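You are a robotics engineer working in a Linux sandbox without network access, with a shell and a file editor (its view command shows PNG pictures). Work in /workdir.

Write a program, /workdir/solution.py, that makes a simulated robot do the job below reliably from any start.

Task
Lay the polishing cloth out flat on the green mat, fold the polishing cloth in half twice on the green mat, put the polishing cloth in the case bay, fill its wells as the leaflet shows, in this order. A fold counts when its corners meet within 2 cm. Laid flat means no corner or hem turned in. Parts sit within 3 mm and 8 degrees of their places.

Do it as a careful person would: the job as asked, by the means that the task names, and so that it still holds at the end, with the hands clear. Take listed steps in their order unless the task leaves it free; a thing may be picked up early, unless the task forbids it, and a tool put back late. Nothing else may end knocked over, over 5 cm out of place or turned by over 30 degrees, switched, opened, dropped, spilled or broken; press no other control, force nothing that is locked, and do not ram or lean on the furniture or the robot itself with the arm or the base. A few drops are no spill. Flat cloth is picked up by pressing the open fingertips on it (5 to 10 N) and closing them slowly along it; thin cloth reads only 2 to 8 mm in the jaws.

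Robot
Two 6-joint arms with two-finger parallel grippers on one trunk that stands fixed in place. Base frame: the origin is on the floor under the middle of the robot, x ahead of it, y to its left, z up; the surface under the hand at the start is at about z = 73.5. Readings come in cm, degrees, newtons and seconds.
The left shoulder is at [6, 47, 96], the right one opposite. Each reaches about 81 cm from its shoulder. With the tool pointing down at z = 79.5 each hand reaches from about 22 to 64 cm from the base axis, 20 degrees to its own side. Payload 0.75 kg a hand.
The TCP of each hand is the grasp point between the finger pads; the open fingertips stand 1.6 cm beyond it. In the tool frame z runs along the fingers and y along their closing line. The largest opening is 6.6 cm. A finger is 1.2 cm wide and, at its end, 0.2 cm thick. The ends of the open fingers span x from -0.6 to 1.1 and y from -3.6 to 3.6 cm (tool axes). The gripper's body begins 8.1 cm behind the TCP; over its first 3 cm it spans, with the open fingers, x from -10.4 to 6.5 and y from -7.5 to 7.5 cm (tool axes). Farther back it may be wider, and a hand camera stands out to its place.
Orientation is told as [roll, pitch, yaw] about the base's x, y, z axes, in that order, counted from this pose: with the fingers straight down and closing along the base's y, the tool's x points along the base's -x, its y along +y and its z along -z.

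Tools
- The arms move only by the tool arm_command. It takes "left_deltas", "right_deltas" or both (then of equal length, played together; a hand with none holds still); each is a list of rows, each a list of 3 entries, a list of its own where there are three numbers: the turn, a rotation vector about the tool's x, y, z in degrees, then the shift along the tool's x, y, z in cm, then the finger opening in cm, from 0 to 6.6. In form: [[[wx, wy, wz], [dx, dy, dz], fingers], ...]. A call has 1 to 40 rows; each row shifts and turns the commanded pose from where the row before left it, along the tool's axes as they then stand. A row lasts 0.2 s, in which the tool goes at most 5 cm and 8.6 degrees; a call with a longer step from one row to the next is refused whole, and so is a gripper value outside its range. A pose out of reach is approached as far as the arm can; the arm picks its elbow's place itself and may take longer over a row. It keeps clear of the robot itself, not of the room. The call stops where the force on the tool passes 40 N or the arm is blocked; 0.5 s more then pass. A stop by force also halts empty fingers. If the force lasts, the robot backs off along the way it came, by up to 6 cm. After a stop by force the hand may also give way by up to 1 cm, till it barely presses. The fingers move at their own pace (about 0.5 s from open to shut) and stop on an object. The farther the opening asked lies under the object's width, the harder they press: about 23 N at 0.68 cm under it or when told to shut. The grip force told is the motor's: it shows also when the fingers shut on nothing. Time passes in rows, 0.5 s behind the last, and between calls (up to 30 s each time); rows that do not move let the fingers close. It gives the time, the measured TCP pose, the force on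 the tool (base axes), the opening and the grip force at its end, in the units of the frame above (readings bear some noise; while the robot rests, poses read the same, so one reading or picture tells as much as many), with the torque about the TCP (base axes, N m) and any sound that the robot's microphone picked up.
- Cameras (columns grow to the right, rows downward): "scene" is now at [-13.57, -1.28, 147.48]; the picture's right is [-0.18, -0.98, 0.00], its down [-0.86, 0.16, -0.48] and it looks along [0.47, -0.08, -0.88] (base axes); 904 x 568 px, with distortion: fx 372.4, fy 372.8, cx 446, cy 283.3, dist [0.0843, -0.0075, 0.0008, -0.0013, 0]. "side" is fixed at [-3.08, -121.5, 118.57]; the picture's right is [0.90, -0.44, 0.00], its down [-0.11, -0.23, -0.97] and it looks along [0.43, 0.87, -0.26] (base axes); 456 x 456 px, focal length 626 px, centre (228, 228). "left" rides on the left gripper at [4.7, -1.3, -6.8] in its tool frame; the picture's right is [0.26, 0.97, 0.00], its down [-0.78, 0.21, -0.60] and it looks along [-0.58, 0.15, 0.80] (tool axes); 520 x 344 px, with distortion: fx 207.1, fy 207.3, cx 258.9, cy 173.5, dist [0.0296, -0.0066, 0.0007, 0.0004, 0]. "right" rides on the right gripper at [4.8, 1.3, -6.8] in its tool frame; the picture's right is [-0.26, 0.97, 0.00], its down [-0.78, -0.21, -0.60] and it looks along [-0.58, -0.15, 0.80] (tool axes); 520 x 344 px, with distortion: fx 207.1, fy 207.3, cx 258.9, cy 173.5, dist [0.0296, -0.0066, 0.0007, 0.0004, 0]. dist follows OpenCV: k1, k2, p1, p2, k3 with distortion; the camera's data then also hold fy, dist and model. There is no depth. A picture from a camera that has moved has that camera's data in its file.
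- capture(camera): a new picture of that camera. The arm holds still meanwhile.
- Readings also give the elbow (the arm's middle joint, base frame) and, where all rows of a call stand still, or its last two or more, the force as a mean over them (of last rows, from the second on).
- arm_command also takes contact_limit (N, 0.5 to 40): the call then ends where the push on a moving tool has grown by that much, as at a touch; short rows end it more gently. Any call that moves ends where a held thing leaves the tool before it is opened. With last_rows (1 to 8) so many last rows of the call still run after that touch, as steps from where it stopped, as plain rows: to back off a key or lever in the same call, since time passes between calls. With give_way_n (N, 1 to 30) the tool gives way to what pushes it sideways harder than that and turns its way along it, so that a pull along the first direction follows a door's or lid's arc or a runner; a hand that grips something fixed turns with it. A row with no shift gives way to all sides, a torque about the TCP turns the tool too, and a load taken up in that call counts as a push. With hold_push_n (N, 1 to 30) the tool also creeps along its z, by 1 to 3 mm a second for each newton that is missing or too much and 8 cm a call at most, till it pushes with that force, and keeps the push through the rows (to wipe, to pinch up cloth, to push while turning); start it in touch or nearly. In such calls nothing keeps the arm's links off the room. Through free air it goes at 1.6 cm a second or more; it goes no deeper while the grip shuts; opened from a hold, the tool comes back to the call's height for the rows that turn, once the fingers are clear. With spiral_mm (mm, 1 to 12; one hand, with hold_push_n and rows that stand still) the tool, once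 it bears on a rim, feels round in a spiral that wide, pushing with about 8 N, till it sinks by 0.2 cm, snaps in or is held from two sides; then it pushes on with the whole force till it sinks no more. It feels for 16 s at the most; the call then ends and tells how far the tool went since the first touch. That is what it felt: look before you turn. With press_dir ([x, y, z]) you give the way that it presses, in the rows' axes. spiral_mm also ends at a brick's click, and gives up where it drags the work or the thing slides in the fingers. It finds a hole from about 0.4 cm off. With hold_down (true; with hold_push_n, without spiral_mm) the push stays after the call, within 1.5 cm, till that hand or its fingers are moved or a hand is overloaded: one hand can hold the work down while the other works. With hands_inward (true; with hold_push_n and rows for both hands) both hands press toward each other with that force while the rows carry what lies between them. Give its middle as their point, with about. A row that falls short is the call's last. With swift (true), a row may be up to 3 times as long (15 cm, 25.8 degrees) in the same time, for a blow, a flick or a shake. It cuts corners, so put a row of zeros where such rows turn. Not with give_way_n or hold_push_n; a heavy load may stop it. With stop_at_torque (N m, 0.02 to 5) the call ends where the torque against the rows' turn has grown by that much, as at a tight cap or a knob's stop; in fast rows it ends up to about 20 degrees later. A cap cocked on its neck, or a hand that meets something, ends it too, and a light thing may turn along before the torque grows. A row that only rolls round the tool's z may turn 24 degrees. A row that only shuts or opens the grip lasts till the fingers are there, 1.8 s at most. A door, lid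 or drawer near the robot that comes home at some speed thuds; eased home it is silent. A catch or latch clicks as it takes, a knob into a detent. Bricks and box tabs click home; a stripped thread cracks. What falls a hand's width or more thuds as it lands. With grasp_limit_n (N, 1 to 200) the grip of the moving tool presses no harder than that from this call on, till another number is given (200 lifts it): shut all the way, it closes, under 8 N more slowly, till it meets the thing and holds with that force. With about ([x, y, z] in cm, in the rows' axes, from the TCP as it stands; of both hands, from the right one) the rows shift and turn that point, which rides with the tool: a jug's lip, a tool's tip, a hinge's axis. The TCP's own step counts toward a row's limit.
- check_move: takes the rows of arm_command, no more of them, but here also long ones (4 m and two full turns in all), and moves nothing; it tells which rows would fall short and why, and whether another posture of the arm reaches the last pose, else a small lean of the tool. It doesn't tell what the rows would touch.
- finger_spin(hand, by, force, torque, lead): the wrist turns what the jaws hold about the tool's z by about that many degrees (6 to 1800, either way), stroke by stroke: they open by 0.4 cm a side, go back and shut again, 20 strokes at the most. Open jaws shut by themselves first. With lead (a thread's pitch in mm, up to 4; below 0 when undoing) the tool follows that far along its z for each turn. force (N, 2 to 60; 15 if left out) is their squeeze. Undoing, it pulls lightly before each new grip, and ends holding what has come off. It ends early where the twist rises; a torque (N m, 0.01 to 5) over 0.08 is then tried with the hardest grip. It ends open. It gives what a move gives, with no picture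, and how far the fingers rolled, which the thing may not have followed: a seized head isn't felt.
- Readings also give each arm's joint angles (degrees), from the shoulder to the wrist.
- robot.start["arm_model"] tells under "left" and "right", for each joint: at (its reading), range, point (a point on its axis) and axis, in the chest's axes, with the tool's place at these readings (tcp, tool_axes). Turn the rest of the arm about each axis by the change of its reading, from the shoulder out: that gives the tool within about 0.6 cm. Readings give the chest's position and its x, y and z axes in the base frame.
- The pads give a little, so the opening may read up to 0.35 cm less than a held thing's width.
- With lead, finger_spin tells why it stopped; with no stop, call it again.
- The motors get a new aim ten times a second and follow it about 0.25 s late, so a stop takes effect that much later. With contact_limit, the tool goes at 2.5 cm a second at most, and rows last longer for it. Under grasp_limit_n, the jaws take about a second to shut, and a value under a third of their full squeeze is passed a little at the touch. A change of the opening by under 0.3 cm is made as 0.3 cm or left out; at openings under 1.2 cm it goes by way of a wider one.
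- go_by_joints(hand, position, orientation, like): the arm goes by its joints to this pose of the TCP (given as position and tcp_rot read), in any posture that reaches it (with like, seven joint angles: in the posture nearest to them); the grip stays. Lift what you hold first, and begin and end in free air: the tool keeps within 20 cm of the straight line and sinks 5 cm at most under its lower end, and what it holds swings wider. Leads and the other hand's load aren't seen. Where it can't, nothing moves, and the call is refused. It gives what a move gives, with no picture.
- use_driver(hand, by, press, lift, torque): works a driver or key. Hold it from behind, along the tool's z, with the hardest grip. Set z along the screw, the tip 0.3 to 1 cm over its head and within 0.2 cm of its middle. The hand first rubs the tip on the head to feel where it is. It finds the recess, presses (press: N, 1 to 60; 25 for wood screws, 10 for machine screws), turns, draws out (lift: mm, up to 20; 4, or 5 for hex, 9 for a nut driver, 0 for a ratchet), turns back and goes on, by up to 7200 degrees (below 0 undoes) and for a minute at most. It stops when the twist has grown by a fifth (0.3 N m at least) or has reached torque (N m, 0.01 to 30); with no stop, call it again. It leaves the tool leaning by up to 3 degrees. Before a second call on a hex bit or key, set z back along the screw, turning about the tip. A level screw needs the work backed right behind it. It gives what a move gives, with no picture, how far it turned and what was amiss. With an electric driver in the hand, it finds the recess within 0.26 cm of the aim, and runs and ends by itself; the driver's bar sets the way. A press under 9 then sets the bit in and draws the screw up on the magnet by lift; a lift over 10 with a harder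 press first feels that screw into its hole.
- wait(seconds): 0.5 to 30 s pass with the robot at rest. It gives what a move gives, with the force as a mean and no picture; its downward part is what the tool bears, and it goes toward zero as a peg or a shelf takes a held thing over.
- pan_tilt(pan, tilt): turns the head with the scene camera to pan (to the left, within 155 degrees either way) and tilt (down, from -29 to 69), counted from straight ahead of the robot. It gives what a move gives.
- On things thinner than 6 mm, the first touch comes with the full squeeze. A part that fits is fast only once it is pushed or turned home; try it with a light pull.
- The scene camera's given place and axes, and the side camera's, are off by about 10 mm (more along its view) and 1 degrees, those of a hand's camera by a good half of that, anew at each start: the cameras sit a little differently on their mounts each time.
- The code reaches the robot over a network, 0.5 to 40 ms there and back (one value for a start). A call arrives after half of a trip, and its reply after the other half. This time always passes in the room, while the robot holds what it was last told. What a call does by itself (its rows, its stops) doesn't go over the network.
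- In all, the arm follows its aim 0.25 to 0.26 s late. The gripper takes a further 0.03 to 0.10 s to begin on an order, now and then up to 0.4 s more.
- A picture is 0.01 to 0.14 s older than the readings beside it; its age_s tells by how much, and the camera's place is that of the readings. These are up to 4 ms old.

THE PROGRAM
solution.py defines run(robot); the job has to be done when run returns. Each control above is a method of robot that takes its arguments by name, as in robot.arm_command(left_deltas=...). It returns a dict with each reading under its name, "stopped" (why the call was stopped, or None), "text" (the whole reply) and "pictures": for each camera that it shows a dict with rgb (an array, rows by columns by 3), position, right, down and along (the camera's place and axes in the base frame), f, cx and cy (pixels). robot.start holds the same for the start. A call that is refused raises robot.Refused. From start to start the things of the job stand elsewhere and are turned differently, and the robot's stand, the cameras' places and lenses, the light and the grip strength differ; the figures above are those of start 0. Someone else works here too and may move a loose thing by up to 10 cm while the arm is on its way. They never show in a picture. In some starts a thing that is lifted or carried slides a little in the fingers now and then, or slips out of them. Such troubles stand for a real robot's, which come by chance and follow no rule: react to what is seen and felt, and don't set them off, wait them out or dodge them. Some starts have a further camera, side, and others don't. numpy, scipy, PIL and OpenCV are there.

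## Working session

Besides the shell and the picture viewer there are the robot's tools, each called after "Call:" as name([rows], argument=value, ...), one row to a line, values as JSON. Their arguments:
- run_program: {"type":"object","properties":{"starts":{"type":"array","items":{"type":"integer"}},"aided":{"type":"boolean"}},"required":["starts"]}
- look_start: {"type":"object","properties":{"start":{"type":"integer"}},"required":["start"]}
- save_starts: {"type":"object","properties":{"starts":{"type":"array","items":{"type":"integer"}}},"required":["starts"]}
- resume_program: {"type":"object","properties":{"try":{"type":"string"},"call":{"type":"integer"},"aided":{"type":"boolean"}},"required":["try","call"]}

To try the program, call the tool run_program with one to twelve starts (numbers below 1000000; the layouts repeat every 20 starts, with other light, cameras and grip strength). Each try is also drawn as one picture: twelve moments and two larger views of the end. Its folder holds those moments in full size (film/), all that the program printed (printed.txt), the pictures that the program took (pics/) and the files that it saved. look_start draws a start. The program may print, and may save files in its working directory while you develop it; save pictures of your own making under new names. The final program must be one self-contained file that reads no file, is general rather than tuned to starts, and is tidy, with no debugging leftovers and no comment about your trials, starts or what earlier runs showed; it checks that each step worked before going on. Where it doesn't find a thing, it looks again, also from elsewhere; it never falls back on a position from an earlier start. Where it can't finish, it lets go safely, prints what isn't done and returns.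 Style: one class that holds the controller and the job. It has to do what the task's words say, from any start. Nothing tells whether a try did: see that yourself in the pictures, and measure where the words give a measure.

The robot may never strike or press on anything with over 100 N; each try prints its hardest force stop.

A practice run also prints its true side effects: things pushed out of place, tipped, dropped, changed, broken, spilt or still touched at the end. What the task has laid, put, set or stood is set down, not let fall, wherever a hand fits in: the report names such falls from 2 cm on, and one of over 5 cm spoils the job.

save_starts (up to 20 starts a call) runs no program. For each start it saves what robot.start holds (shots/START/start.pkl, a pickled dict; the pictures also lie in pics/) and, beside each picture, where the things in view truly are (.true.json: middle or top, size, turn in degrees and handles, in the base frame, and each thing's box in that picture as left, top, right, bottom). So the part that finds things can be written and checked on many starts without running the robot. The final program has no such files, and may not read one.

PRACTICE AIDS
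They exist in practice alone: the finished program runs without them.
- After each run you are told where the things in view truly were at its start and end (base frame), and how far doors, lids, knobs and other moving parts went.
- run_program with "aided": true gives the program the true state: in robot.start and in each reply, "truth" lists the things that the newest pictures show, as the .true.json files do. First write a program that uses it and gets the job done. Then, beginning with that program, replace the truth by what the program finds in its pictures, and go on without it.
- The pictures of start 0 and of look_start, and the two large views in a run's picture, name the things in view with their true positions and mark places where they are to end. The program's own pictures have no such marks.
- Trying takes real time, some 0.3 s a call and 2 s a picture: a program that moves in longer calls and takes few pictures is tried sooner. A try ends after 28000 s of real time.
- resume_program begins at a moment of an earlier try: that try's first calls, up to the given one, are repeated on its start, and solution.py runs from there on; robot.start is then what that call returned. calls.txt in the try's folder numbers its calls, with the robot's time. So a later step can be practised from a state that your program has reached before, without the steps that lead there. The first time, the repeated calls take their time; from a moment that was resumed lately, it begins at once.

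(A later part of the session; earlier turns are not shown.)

```bash
cd /workdir; mkdir -p tmp; python3 -c "
import cv2,numpy as np
for k in range(2):
    ims=[]
    for s in range(k*10,k*10+10):
        im=cv2.imread(f'shots/{s}/pics/000_scene.png')
        im=cv2.resize(im,(904,568))[0:330,100:850]
        im=im.copy();cv2.putText(im,str(s),(5,320),0,1,(0,255,255),2)
        ims.append(im)
    cv2.imwrite(f'tmp/m{k}.png',np.vstack([np.hstack(ims[i:i+2]) for i in range(0,10,2)]))
"
```

```text
(no output)
```

View /workdir/tmp/m0.png

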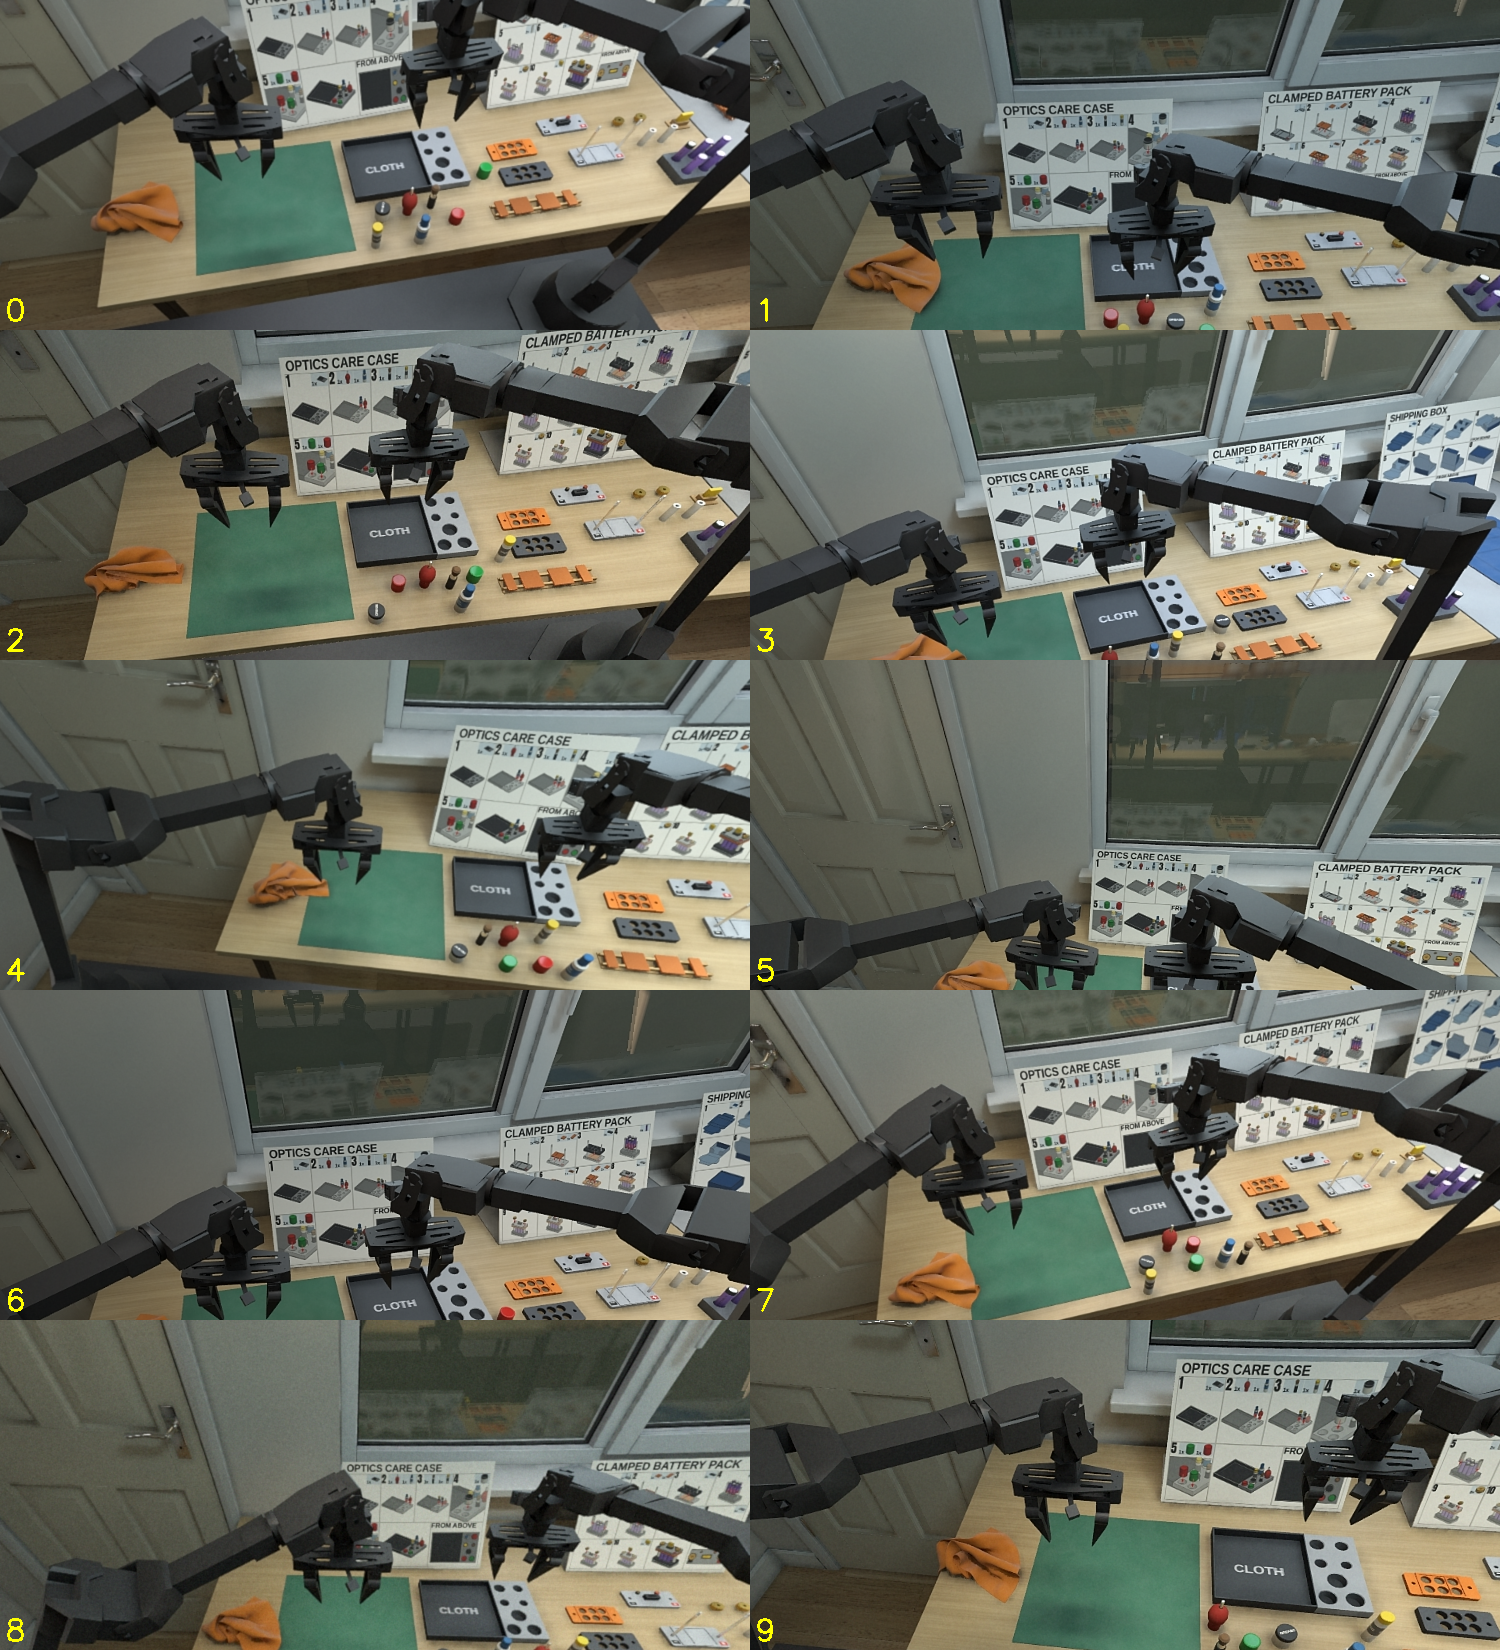

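View /workdir/tmp/m1.png

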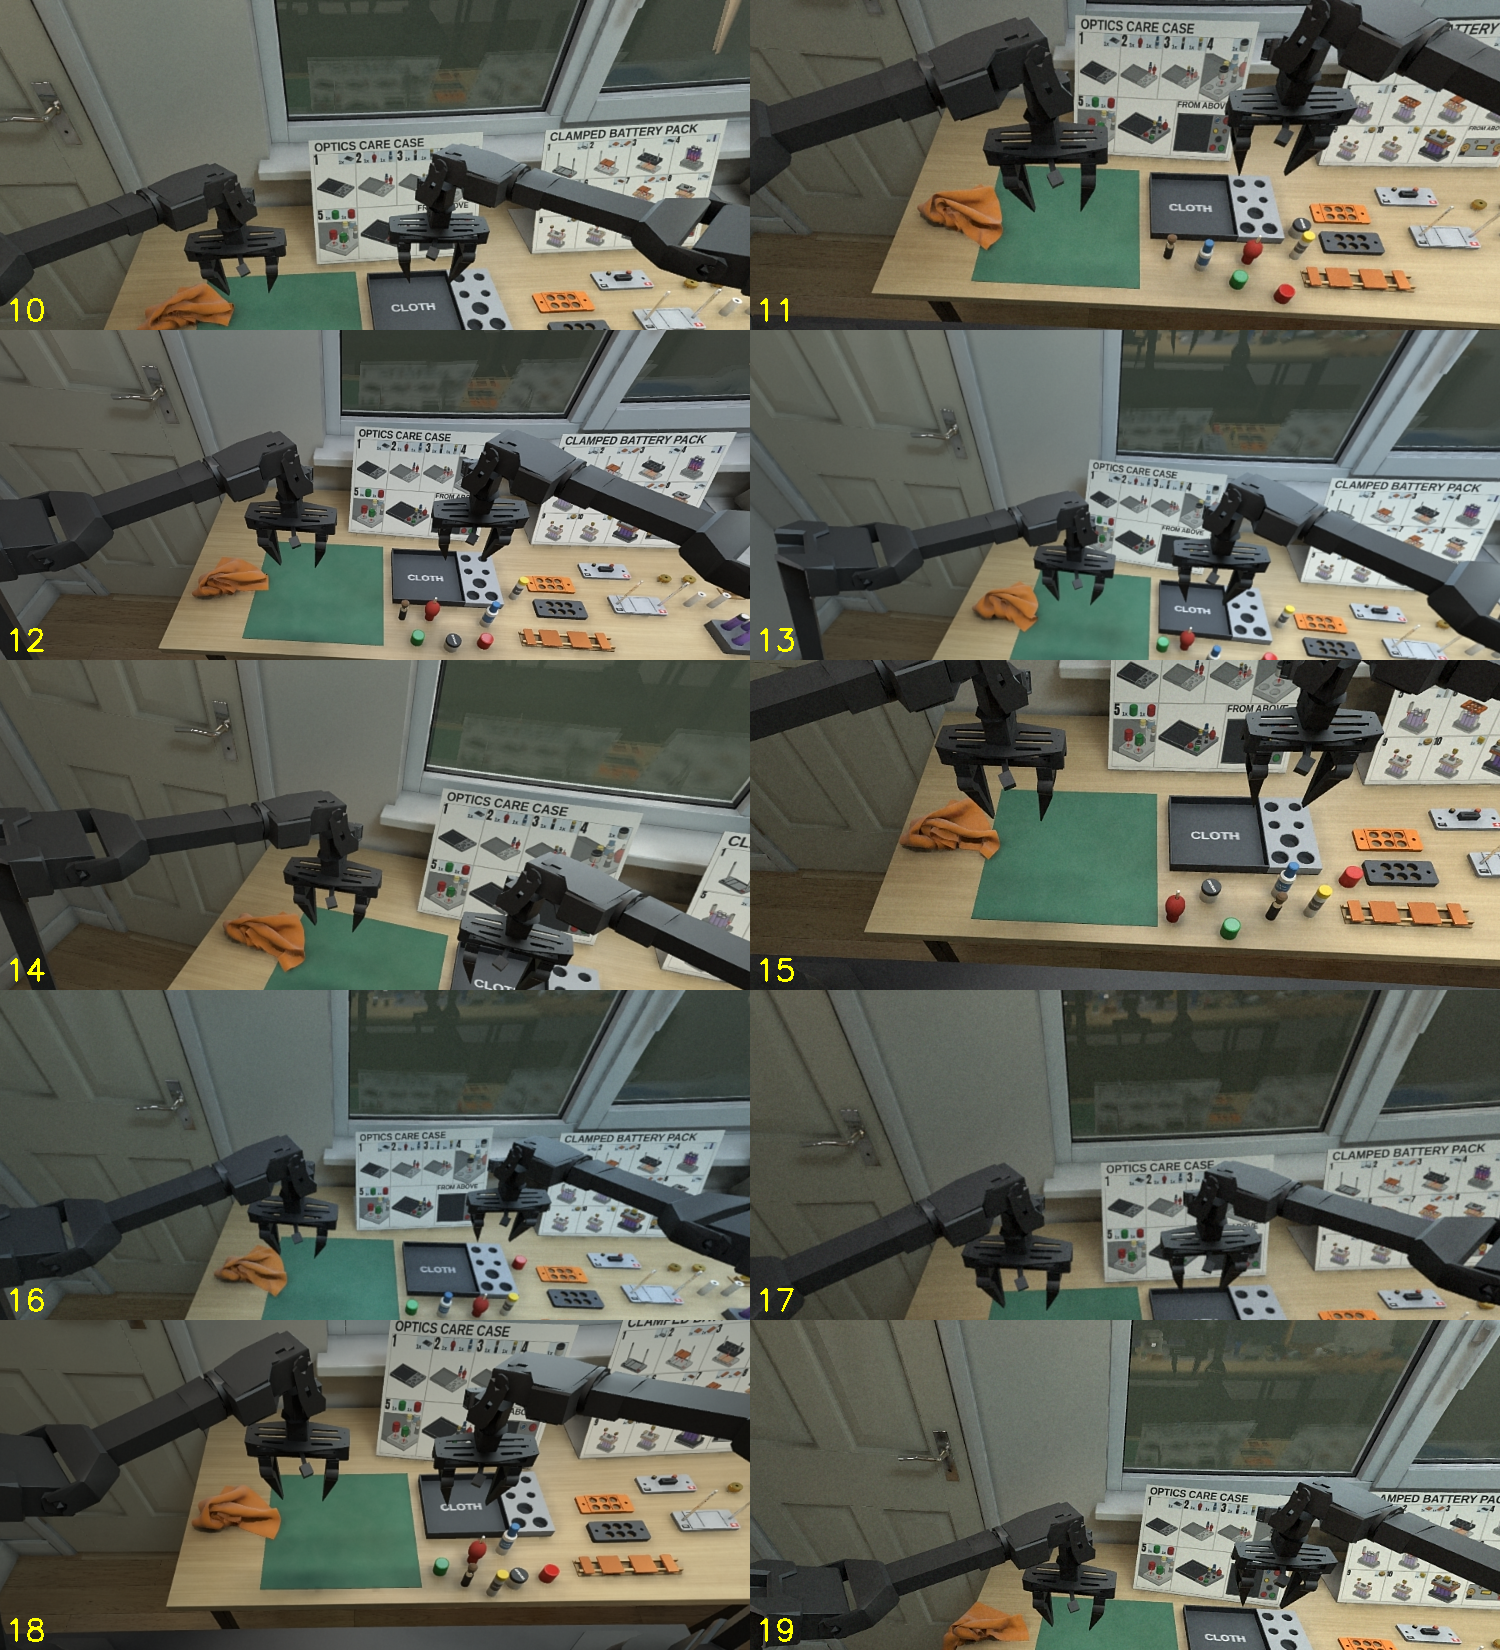

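```bash
cd /workdir; cat > solution.py <<'EOF'
import numpy as np, os, time, sys
from scipy.spatial.transform import Rotation as Rot
R0=np.diag([-1.,1,-1])
def rot(rpy): return Rot.from_euler('xyz',rpy,degrees=True).as_matrix()@R0
def rows(p,R,p2,R2,g,step=3.,ang=6.):
    rv=Rot.from_matrix(R.T@R2).as_rotvec(degrees=True)
    n=int(max(1,np.ceil(np.linalg.norm(p2-p)/step),np.ceil(np.linalg.norm(rv)/ang)))
    out=[];Rc=R.copy()
    for i in range(n):
        out.append([list(rv/n),list(Rc.T@(p2-p)/n),g]); Rc=Rc@Rot.from_rotvec(rv/n,degrees=True).as_matrix()
    return out
def run(robot):
    print(os.getcwd(), [m for m in dir(robot) if not m.startswith('_')])
    s=robot.start
    P={h:np.array(s[h+'_position']) for h in('left','right')}
    R={h:rot(s[h+'_tcp_rot']) for h in P}
    def mv(h,p,rpy,g=6.6):
        p=np.array(p,float)
        t=time.time()
        r=robot.arm_command(**{h+'_deltas':rows(P[h],R[h],p,rot(rpy),g)})
        P[h]=p;R[h]=rot(rpy)
        print(h,p,rpy,'->',r[h+'_position'],r[h+'_tcp_rot'],r[h+'_ft_force'],r['stopped'],list(r['pictures']),r['clock'],round(time.time()-t,2))
        return r
    r=mv('left',[30,47,100],[0,0,0])
    print(r['text']); print(list(r))
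    r=mv('right',[30,-47,100],[0,0,0])
    for i in range(3): mv('right',[30,-47,100],[0,0,0])
    r=robot.pan_tilt(pan=0,tilt=48); print(r['text'],list(r['pictures']))
    r=robot.capture(camera='scene'); print(r['text'],list(r))
    print(robot.check_move(right_deltas=[[[0,0,0],[-30,40,20],6.6]]))
    mv('right',[55,-22,100],[0,-40,0]); robot.capture(camera='right')
    mv('right',[68,-22,90],[0,-40,0]); robot.capture(camera='right')
    mv('right',[68,-32,88],[0,-35,0]); robot.capture(camera='right')
    mv('right',[55,-35,90],[0,0,0]); robot.capture(camera='right')
    mv('right',[55,-35,90],[0,30,0]); robot.capture(camera='right')
    mv('right',[42,-27,92],[0,30,0]); robot.capture(camera='right')
    mv('right',[42,-27,92],[0,0,0],0); robot.capture(camera='right')
    mv('left',[50,38,90],[0,30,0]); robot.capture(camera='left')
    mv('left',[50,38,90],[0,0,0],0); robot.capture(camera='left')
EOF
```

```text
(no output)
```

Call:
run_program(starts=[0], aided=true)

```text
start 0: the program ran to its end; ended at 26 s after 26 calls; force stops 0; side effects: none; picture: runs/002_start0/film.png
truly, at the start (base frame, cm): polishing cloth middle [51.6, 38.3, 74.9], its own corners [[55.9, 45.3, 72.0], [48.5, 39.7, 73.6], [42.5, 30.1, 73.6], [62.6, 35.6, 73.6]], 27% lying open; green mat top [51.0, 6.0, 73.7], turned -90.0 degrees; case bay top [56.5, -25.0, 73.9], turned -90.0 degrees; lens spray middle [32.7, -27.9, 77.9], turned 76.0 degrees; dust blower middle [41.3, -27.2, 77.9], turned -83.0 degrees; swab tube middle [33.1, -17.2, 77.3], turned -169.0 degrees; dusting brush middle [42.0, -33.4, 77.1], turned -109.0 degrees; grease pot middle [41.3, -20.6, 75.3], turned 159.0 degrees; colour filter middle [36.6, -38.0, 75.1], turned -121.0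 degrees; colour filter middle [49.2, -49.6, 75.1], turned 172.0 degrees; optics care case middle [56.5, -30.0, 74.7], turned -90.0 degrees; narrow copper plate middle [37.0, -49.5, 74.9], turned -90.0 degrees; wide copper plate middle [37.0, -54.5, 74.9], turned -90.0 degrees; plate rest middle [37.0, -58.5, 74.1], turned 0.0 degrees; wide copper plate middle [37.0, -61.3, 74.9], turned -90.0 degrees; lower cell frame middle [47.0, -60.0, 74.1], turned -90.0 degrees
truly, at the end (base frame, cm): polishing cloth middle [51.6, 38.3, 74.9], its own corners [[55.9, 45.3, 72.0], [48.5, 39.7, 73.6], [42.5, 30.1, 73.6], [62.6, 35.6, 73.6]], 27% lying open; green mat top [51.0, 6.0, 73.7], turned -90.0 degrees; case bay top [56.5, -25.0, 73.9], turned -90.0 degrees; lens spray middle [32.7, -27.9, 77.9], turned 76.0 degrees; dust blower middle [41.3, -27.2, 77.9], turned -83.0 degrees; swab tube middle [33.1, -17.2, 77.3], turned -169.0 degrees; dusting brush middle [42.0, -33.4, 77.1], turned -109.0 degrees; grease pot middle [41.3, -20.6, 75.3], turned 159.0 degrees; colour filter middle [36.6, -38.0, 75.1], turned -121.0 degrees; colour filter middle [49.2, -49.6, 75.1], turned 172.0 degrees; optics care case middle [56.5, -30.0, 74.7], turned -90.0 degrees; narrow copper plate middle [37.0, -49.5, 74.9], turned -90.0 degrees; wide copper plate middle [37.0, -54.5, 74.9], turned -90.0 degrees; plate rest middle [37.0, -58.5, 74.1], turned 0.0 degrees; lower cell frame middle [47.0, -60.0, 74.1], turned -90.0 degrees; wide copper plate middle [37.0, -61.3, 74.9], turned -90.0 degrees
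], 'size': [2.3, 2.3, 7.6], 'yaw': -169.0, 'tilt': 0, 'foot_top_z': [73.5, 81.1]}, {'name': 'dusting brush', 'centre': [42.0, -33.4, 77.1], 'size': [2.0, 1.9, 7.2], 'yaw': -109.0, 'tilt': 0, 'foot_top_z': [73.5, 80.7]}, {'name': 'grease pot', 'centre': [41.3, -20.6, 75.3], 'size': [3.7, 3.7, 3.6], 'yaw': 159.0, 'tilt': 0, 'foot_top_z': [73.5, 77.1]}, {'name': 'colour filter', 'centre': [36.6, -38.0, 75.1], 'size': [3.2, 3.2, 3.2], 'yaw': -121.0, 'tilt': 0, 'foot_top_z': [73.5, 76.7]}, {'name': 'colour filter', 'centre': [49.2, -49.6, 75.1], 'size': [3.2, 3.2, 3.2], 'yaw': 172.0, 'tilt': 0, 'foot_top_z': [73.5, 76.7]}, {'name': 'narrow copper plate', 'centre': [37.0, -49.5, 74.9], 'size': [2.1, 4.6, 0.4], 'yaw': -90.0, 'tilt': 0, 'foot_top_z': [74.7, 75.1]}, {'name': 'wide copper plate', 'centre': [37.0, -54.5, 74.9], 'size': [4.5, 4.6, 0.4], 'yaw': -90.0, 'tilt': 0, 'foot_top_z': [74.7, 75.1]}, {'name': 'plate rest', 'centre': [37.0, -58.5, 74.1], 'size': [4.4, 21.6, 1.2], 'yaw': 0.0, 'tilt': 0, 'foot_top_z': [73.5, 74.7]}, {'name': 'wide copper plate', 'centre': [37.0, -61.3, 74.9], 'size': [4.5, 4.6, 0.4], 'yaw': -90.0, 'tilt': 0, 'foot_top_z': [74.7, 75.1]}, {'name': 'narrow copper plate', 'centre': [37.0, -66.7, 74.9], 'size': [2.1, 4.6, 0.4], 'yaw': -90.0, 'tilt': 0, 'foot_top_z': [74.7, 75.1]}, {'name': 'lower cell frame', 'centre': [47.0, -60.0, 74.1], 'size': [12.4, 5.6, 1.2], 'yaw': -90.0, 'tilt': 0, 'foot_top_z': [73.5, 74.7]}], 'pictures': {}}
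right [ 55. -22. 100.] [0, -40, 0] -> [54.91, -22.48, 99.89] [-0.3, -39.4, -0.1] [-9.8, -6.8, -1.5] None [] 12.0 1.55
right [ 68. -22.  90.] [0, -40, 0] -> [67.82, -22.09, 89.81] [-0.3, -39.3, -0.1] [-15.8, -7.3, 0.2] None [] 13.7 0.96
right [ 68. -32.  88.] [0, -35, 0] -> [67.99, -32.1, 86.56] [-0.1, -33.6, -0.4] [16.7, 5.5, -3.0] None [] 15.1 0.71
right [ 55. -35.  90.] [0, 0, 0] -> [55.21, -34.69, 89.19] [0.2, 0.6, 0.0] [14.5, 4.8, -1.4] None [] 16.9 1.19
right [ 55. -35.  90.] [0, 30, 0] -> [54.93, -34.77, 89.96] [0.5, 27.2, 0.7] [-14.2, -2.4, 0.3] None [] 18.4 0.84
right [ 42. -27.  92.] [0, 30, 0] -> [42.18, -27.08, 90.72] [0.0, 27.4, 0.2] [12.7, 4.5, -0.9] None [] 20.2 0.99
right [ 42. -27.  92.] [0, 0, 0] -> [42.05, -27.07, 91.04] [0.1, -2.4, -0.3] [9.5, 4.2, -1.2] None [] 21.8 0.87
left [50. 38. 90.] [0, 30, 0] -> [49.86, 38.12, 89.83] [-1.2, 30.2, -0.4] [-14.8, 3.3, -0.3] None [] 24.2 1.13
left [50. 38. 90.] [0, 0, 0] -> [50.01, 37.94, 89.24] [-1.2, 1.1, 0.2] [12.6, -0.9, -0.9] None [] 25.8 0.85
```

```bash
cd /workdir; ls -R runs | head -60; python3 - <<'EOF'
import re
t=open('runs/002_start0/printed.txt').read()
t=re.sub(r"'truth': \[.*?\}\], 'pic","'truth':..., 'pic",t)
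for l in t.splitlines(): print(l[:700])
EOF
cat runs/002_start0/calls.txt | cut -c1-200 | head
```

```text
runs:
002_start0

runs/002_start0:
calls.txt
film
film.png
pics
printed.txt
solution.py

runs/002_start0/film:
00_0s.png
01_6s.png
02_6s.png
03_9s.png
04_9s.png
05_15s.png
06_15s.png
07_20s.png
08_20s.png
09_26s.png
10_26s.png
11_26s.png

runs/002_start0/pics:
000_left.json
000_left.png
000_right.json
000_right.png
000_scene.json
000_scene.png
000_side.json
000_side.png
008_scene.json
008_scene.png
011_right.json
011_right.png
013_right.json
013_right.png
016_right.json
016_right.png
018_right.json
018_right.png
020_right.json
020_right.png
023_right.json
023_right.png
025_right.json
025_right.png
027_left.json
027_left.png
030_left.json
030_left.png
/workdir/runs/002_start0 ['Refused', 'start']
left [ 30.  47. 100.] [0, 0, 0] -> [30.04, 46.84, 99.82] [-1.1, 0.3, 0.1] [6.9, -1.1, 2.2] None [] 3.4 2.08
clock: 3.4
left_position: [30.04, 46.84, 99.82]
left_tcp_rot: [-1.1, 0.3, 0.1]
left_ft_force: [6.9, -1.1, 2.2]
left_wrist_torque: [0.04, 0.01, 0.09]
left_opening: 6.59
left_grip_force: 0.1
left_joint angles: [-0.6, -21.0, 0.0, 123.2, 1.2, 78.1, -0.7]
left_elbow: [0.81, 47.0, 126.09]
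right_position: [38.95, -27.48, 103.2]
right_tcp_rot: [-0.5, 0.8, 0.2]
right_ft_force: [2.9, 1.3, 1.7]
right_wrist_torque: [-0.1, 0.07, -0.02]
right_opening: 6.59
right_grip_force: 0.1
right_joint angles: [30.6, 5.4, 0.0, 88.7, 0.0, 87.0, 30.4]
right_elbow: [13.5, -42.49, 125.31]
left joints allow a turn about the tool's z of: [170.0, -170.0]
chest position: [-0.01, 0.01, 96.0]
chest axes: [[1.0, 0.0, 0.0], [0.0, 1.0, 0.0], [0.0, 0.0, 1.0]]
head pan, tilt: [-10.2, 61.3]
['stopped', 'text', 'clock', 'left_position', 'left_tcp_rot', 'left_ft_force', 'left_wrist_torque', 'left_opening', 'left_grip_force', 'left_joint angles', 'left_elbow', 'right_position', 'right_tcp_rot', 'right_ft_force', 'right_wrist_torque', 'right_opening', 'right_grip_force', 'right_joint angles', 'right_elbow', "left joints allow a turn about the tool's z of", 'chest position', 'chest axes', 'head pan, tilt', 'truth', 'pictures']
right [ 30. -47. 100.] [0, 0, 0] -> [30.15, -46.87, 100.02] [0.6, 0.1, -0.3] [6.3, 0.7, 3.0] None [] 5.5 1.49
right [ 30. -47. 100.] [0, 0, 0] -> [30.13, -46.89, 100.01] [0.6, 0.0, -0.1] [7.1, 1.2, 2.7] None [] 6.2 0.82
right [ 30. -47. 100.] [0, 0, 0] -> [30.12, -46.89, 100.0] [0.6, 0.0, -0.1] [7.1, 0.8, 2.6] None [] 7.0 0.37
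right [ 30. -47. 100.] [0, 0, 0] -> [30.11, -46.89, 99.99] [0.6, 0.0, -0.1] [5.8, 1.7, 2.9] None [] 7.7 0.47
clock: 8.9
left_position: [29.99, 46.84, 99.8]
left_tcp_rot: [-1.2, 0.3, 0.1]
left_ft_force: [5.6, -1.6, 1.5]
left_wrist_torque: [0.02, 0.0, 0.07]
left_opening: 6.59
left_grip_force: 0.0
left_joint angles: [-0.7, -21.0, 0.0, 123.3, 1.3, 78.1, -0.9]
left_elbow: [0.78, 46.88, 126.11]
right_position: [30.1, -46.89, 99.98]
right_tcp_rot: [0.6, 0.0, -0.1]
right_ft_force: [6.4, 1.6, 1.0]
right_wrist_torque: [-0.07, 0.11, -0.12]
right_opening: 6.59
right_grip_force: 0.0
right_joint angles: [-0.3, -21.1, 0.0, 123.0, 0.7, 78.2, -0.4]
right_elbow: [0.79, -47.0, 126.1]
chest position: [-0.01, 0.01, 96.0]
chest axes: [[1.0, 0.0, 0.0], [0.0, 1.0, 0.0], [0.0, 0.0, 1.0]]
head pan, tilt: [0.0, 48.0] []
taken ['stopped', 'text', 'taken', 'truth', 'pictures']
{'stopped': None, 'text': 'right hand would fall short: row 1 (row 1: joint 2 at its end (1 is at the shoulder); short by 8.2 cm and 0.0 degrees; no clear posture reaches the last pose from here)', 'right hand would fall short': 'row 1 (row 1: joint 2 at its end (1 is at the shoulder); short by 8.2 cm and 0.0 degrees; no clear posture reaches the last pose from here)', 'truth':..., 'pictures': {}}
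right [ 55. -22. 100.] [0, -40, 0] -> [54.91, -22.48, 99.89] [-0.3, -39.4, -0.1] [-9.8, -6.8, -1.5] None [] 12.0 1.55
right [ 68. -22.  90.] [0, -40, 0] -> [67.82, -22.09, 89.81] [-0.3, -39.3, -0.1] [-15.8, -7.3, 0.2] None [] 13.7 0.96
right [ 68. -32.  88.] [0, -35, 0] -> [67.99, -32.1, 86.56] [-0.1, -33.6, -0.4] [16.7, 5.5, -3.0] None [] 15.1 0.71
right [ 55. -35.  90.] [0, 0, 0] -> [55.21, -34.69, 89.19] [0.2, 0.6, 0.0] [14.5, 4.8, -1.4] None [] 16.9 1.19
right [ 55. -35.  90.] [0, 30, 0] -> [54.93, -34.77, 89.96] [0.5, 27.2, 0.7] [-14.2, -2.4, 0.3] None [] 18.4 0.84
right [ 42. -27.  92.] [0, 30, 0] -> [42.18, -27.08, 90.72] [0.0, 27.4, 0.2] [12.7, 4.5, -0.9] None [] 20.2 0.99
right [ 42. -27.  92.] [0, 0, 0] -> [42.05, -27.07, 91.04] [0.1, -2.4, -0.3] [9.5, 4.2, -1.2] None [] 21.8 0.87
left [50. 38. 90.] [0, 30, 0] -> [49.86, 38.12, 89.83] [-1.2, 30.2, -0.4] [-14.8, 3.3, -0.3] None [] 24.2 1.13
left [50. 38. 90.] [0, 0, 0] -> [50.01, 37.94, 89.24] [-1.2, 1.1, 0.2] [12.6, -0.9, -0.9] None [] 25.8 0.85
1 3.4 s arm_command
2 5.5 s arm_command
3 6.2 s arm_command
4 7.0 s arm_command
5 7.7 s arm_command
6 8.9 s pan_tilt
7 8.9 s capture
8 8.9 s check_move
9 12.0 s arm_command
10 12.0 s capture
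```

```bash
cd /workdir; cat > mont.py <<'EOF'
import sys,cv2,numpy as np
def mont(files,cols,scale,out):
    ims=[]
    for f in files:
        im=cv2.imread(f) if isinstance(f,str) else f
        im=cv2.resize(im,None,fx=scale,fy=scale,interpolation=cv2.INTER_CUBIC if scale>1 else cv2.INTER_AREA)
        if isinstance(f,str): cv2.putText(im,f.split('/')[-1][:-4],(3,14),0,.5,(0,255,255),1)
        ims.append(im)
    H=max(i.shape[0] for i in ims);W=max(i.shape[1] for i in ims)
    rows=(len(ims)+cols-1)//cols
    M=np.zeros((rows*H,cols*W,3),np.uint8)
    for k,im in enumerate(ims): M[k//cols*H:k//cols*H+im.shape[0],k%cols*W:k%cols*W+im.shape[1]]=im
    cv2.imwrite(out,M)
if __name__=='__main__':
    mont(sys.argv[3:],int(sys.argv[1]),float(sys.argv[2]),'tmp/m.png')
EOF
python3 mont.py 3 1 runs/002_start0/pics/0{11,13,16,18,20,23,25}_right.png runs/002_start0/pics/0{27,30}_left.png
```

```text
(no output)
```

View /workdir/tmp/m.png

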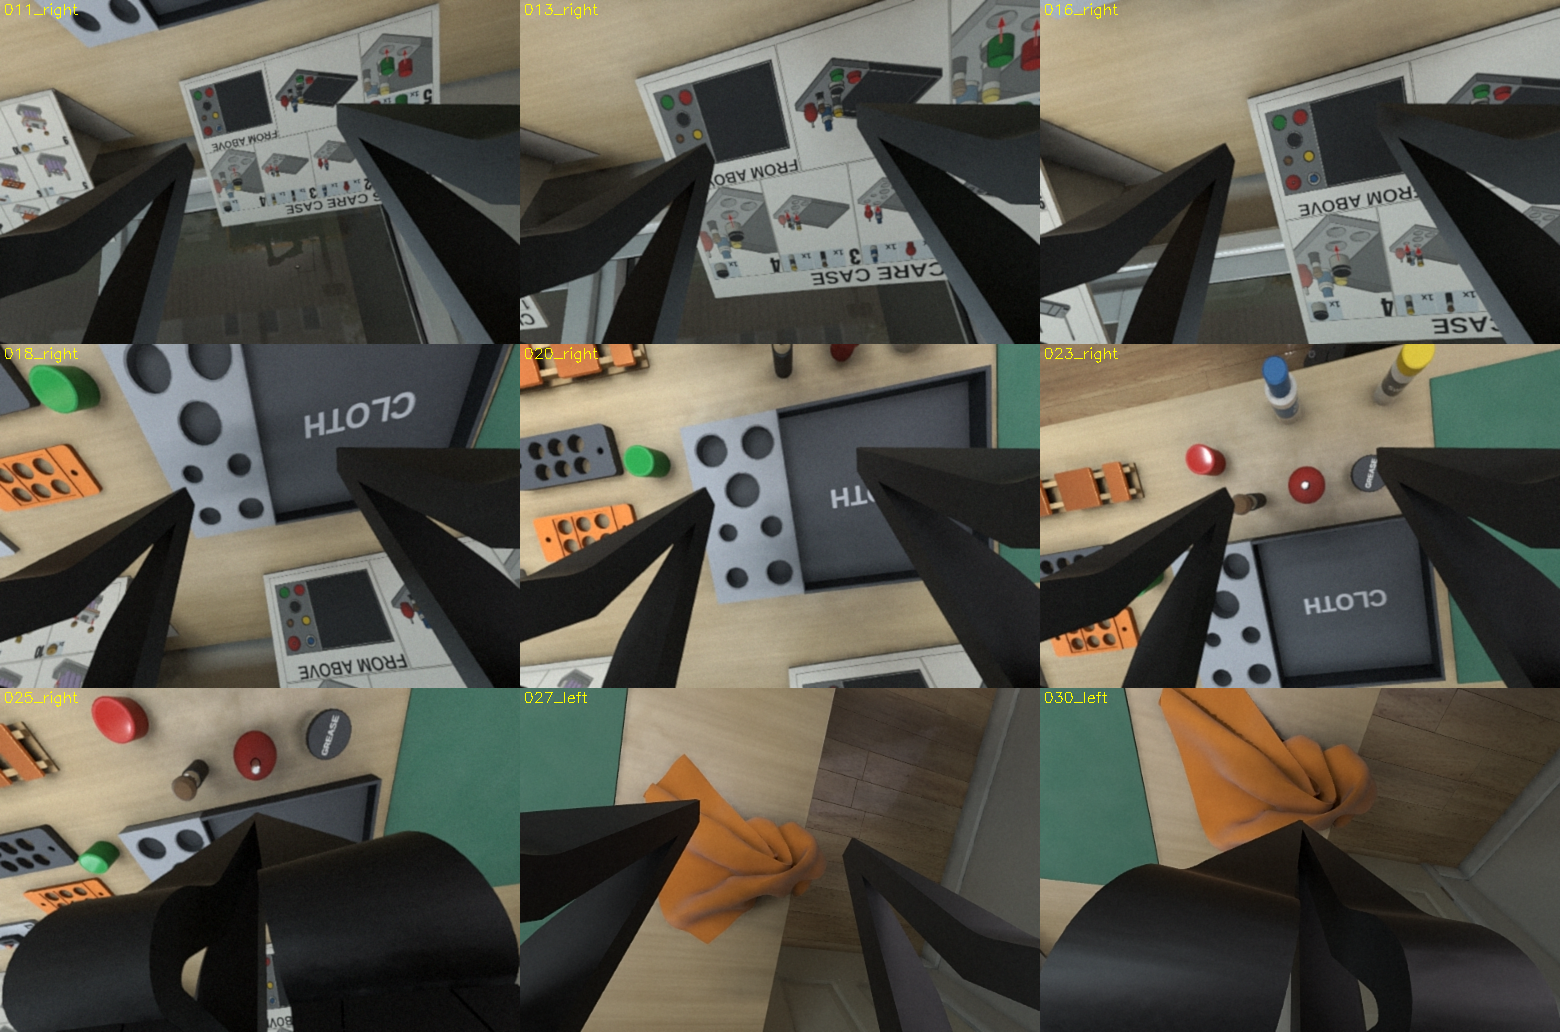

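View /workdir/runs/002_start0/pics/008_scene.png

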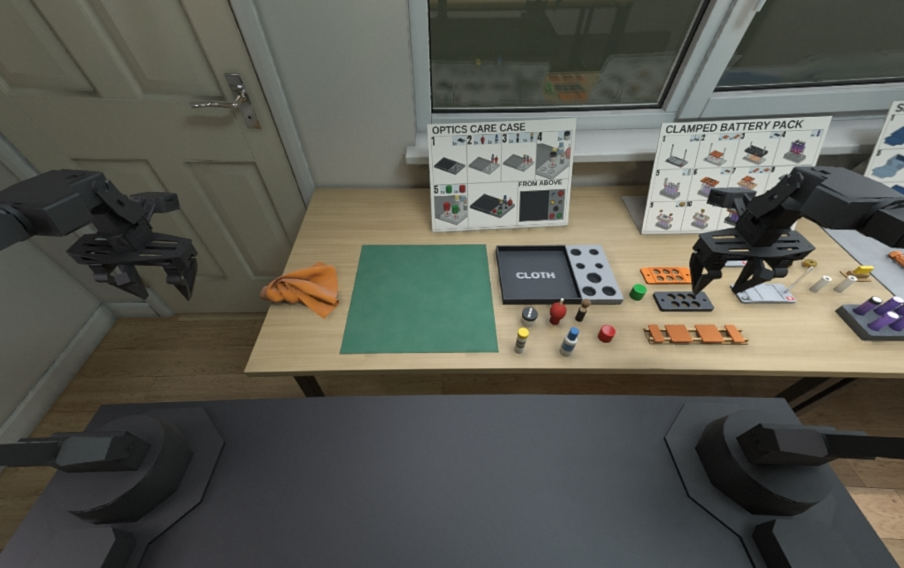

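View /workdir/runs/002_start0/film.png

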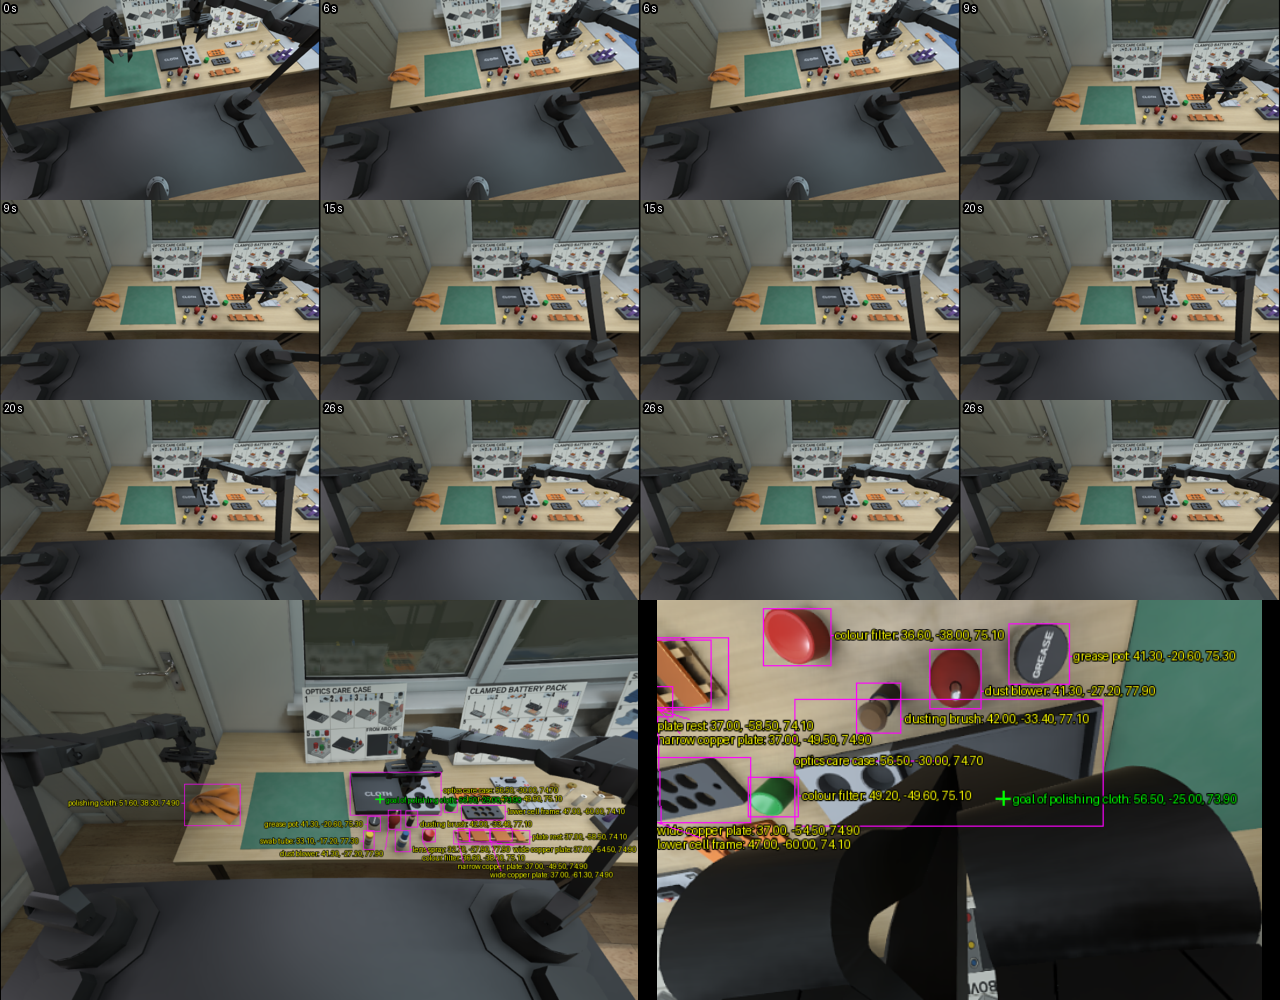

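```bash
cd /workdir; python3 -c "
import cv2,numpy as np
from mont import mont
a=cv2.imread('runs/002_start0/pics/013_right.png')[::-1,::-1]
b=cv2.imread('runs/002_start0/pics/016_right.png')[::-1,::-1]
c=cv2.imread('runs/002_start0/pics/011_right.png')[::-1,::-1]
d=cv2.imread('runs/002_start0/pics/008_scene.png')[110:240,410:600]
mont([a,b,c,cv2.resize(d,None,fx=2.6,fy=2.6,interpolation=cv2.INTER_CUBIC)],2,1.6,'tmp/m.png')
ims=[]
for s in range(20):
    im=cv2.imread(f'shots/{s}/pics/000_side.png'); ims.append(im[120:400,200:456].copy())
mont(ims,5,1.2,'tmp/m2.png')
"
```

```text
(no output)
```

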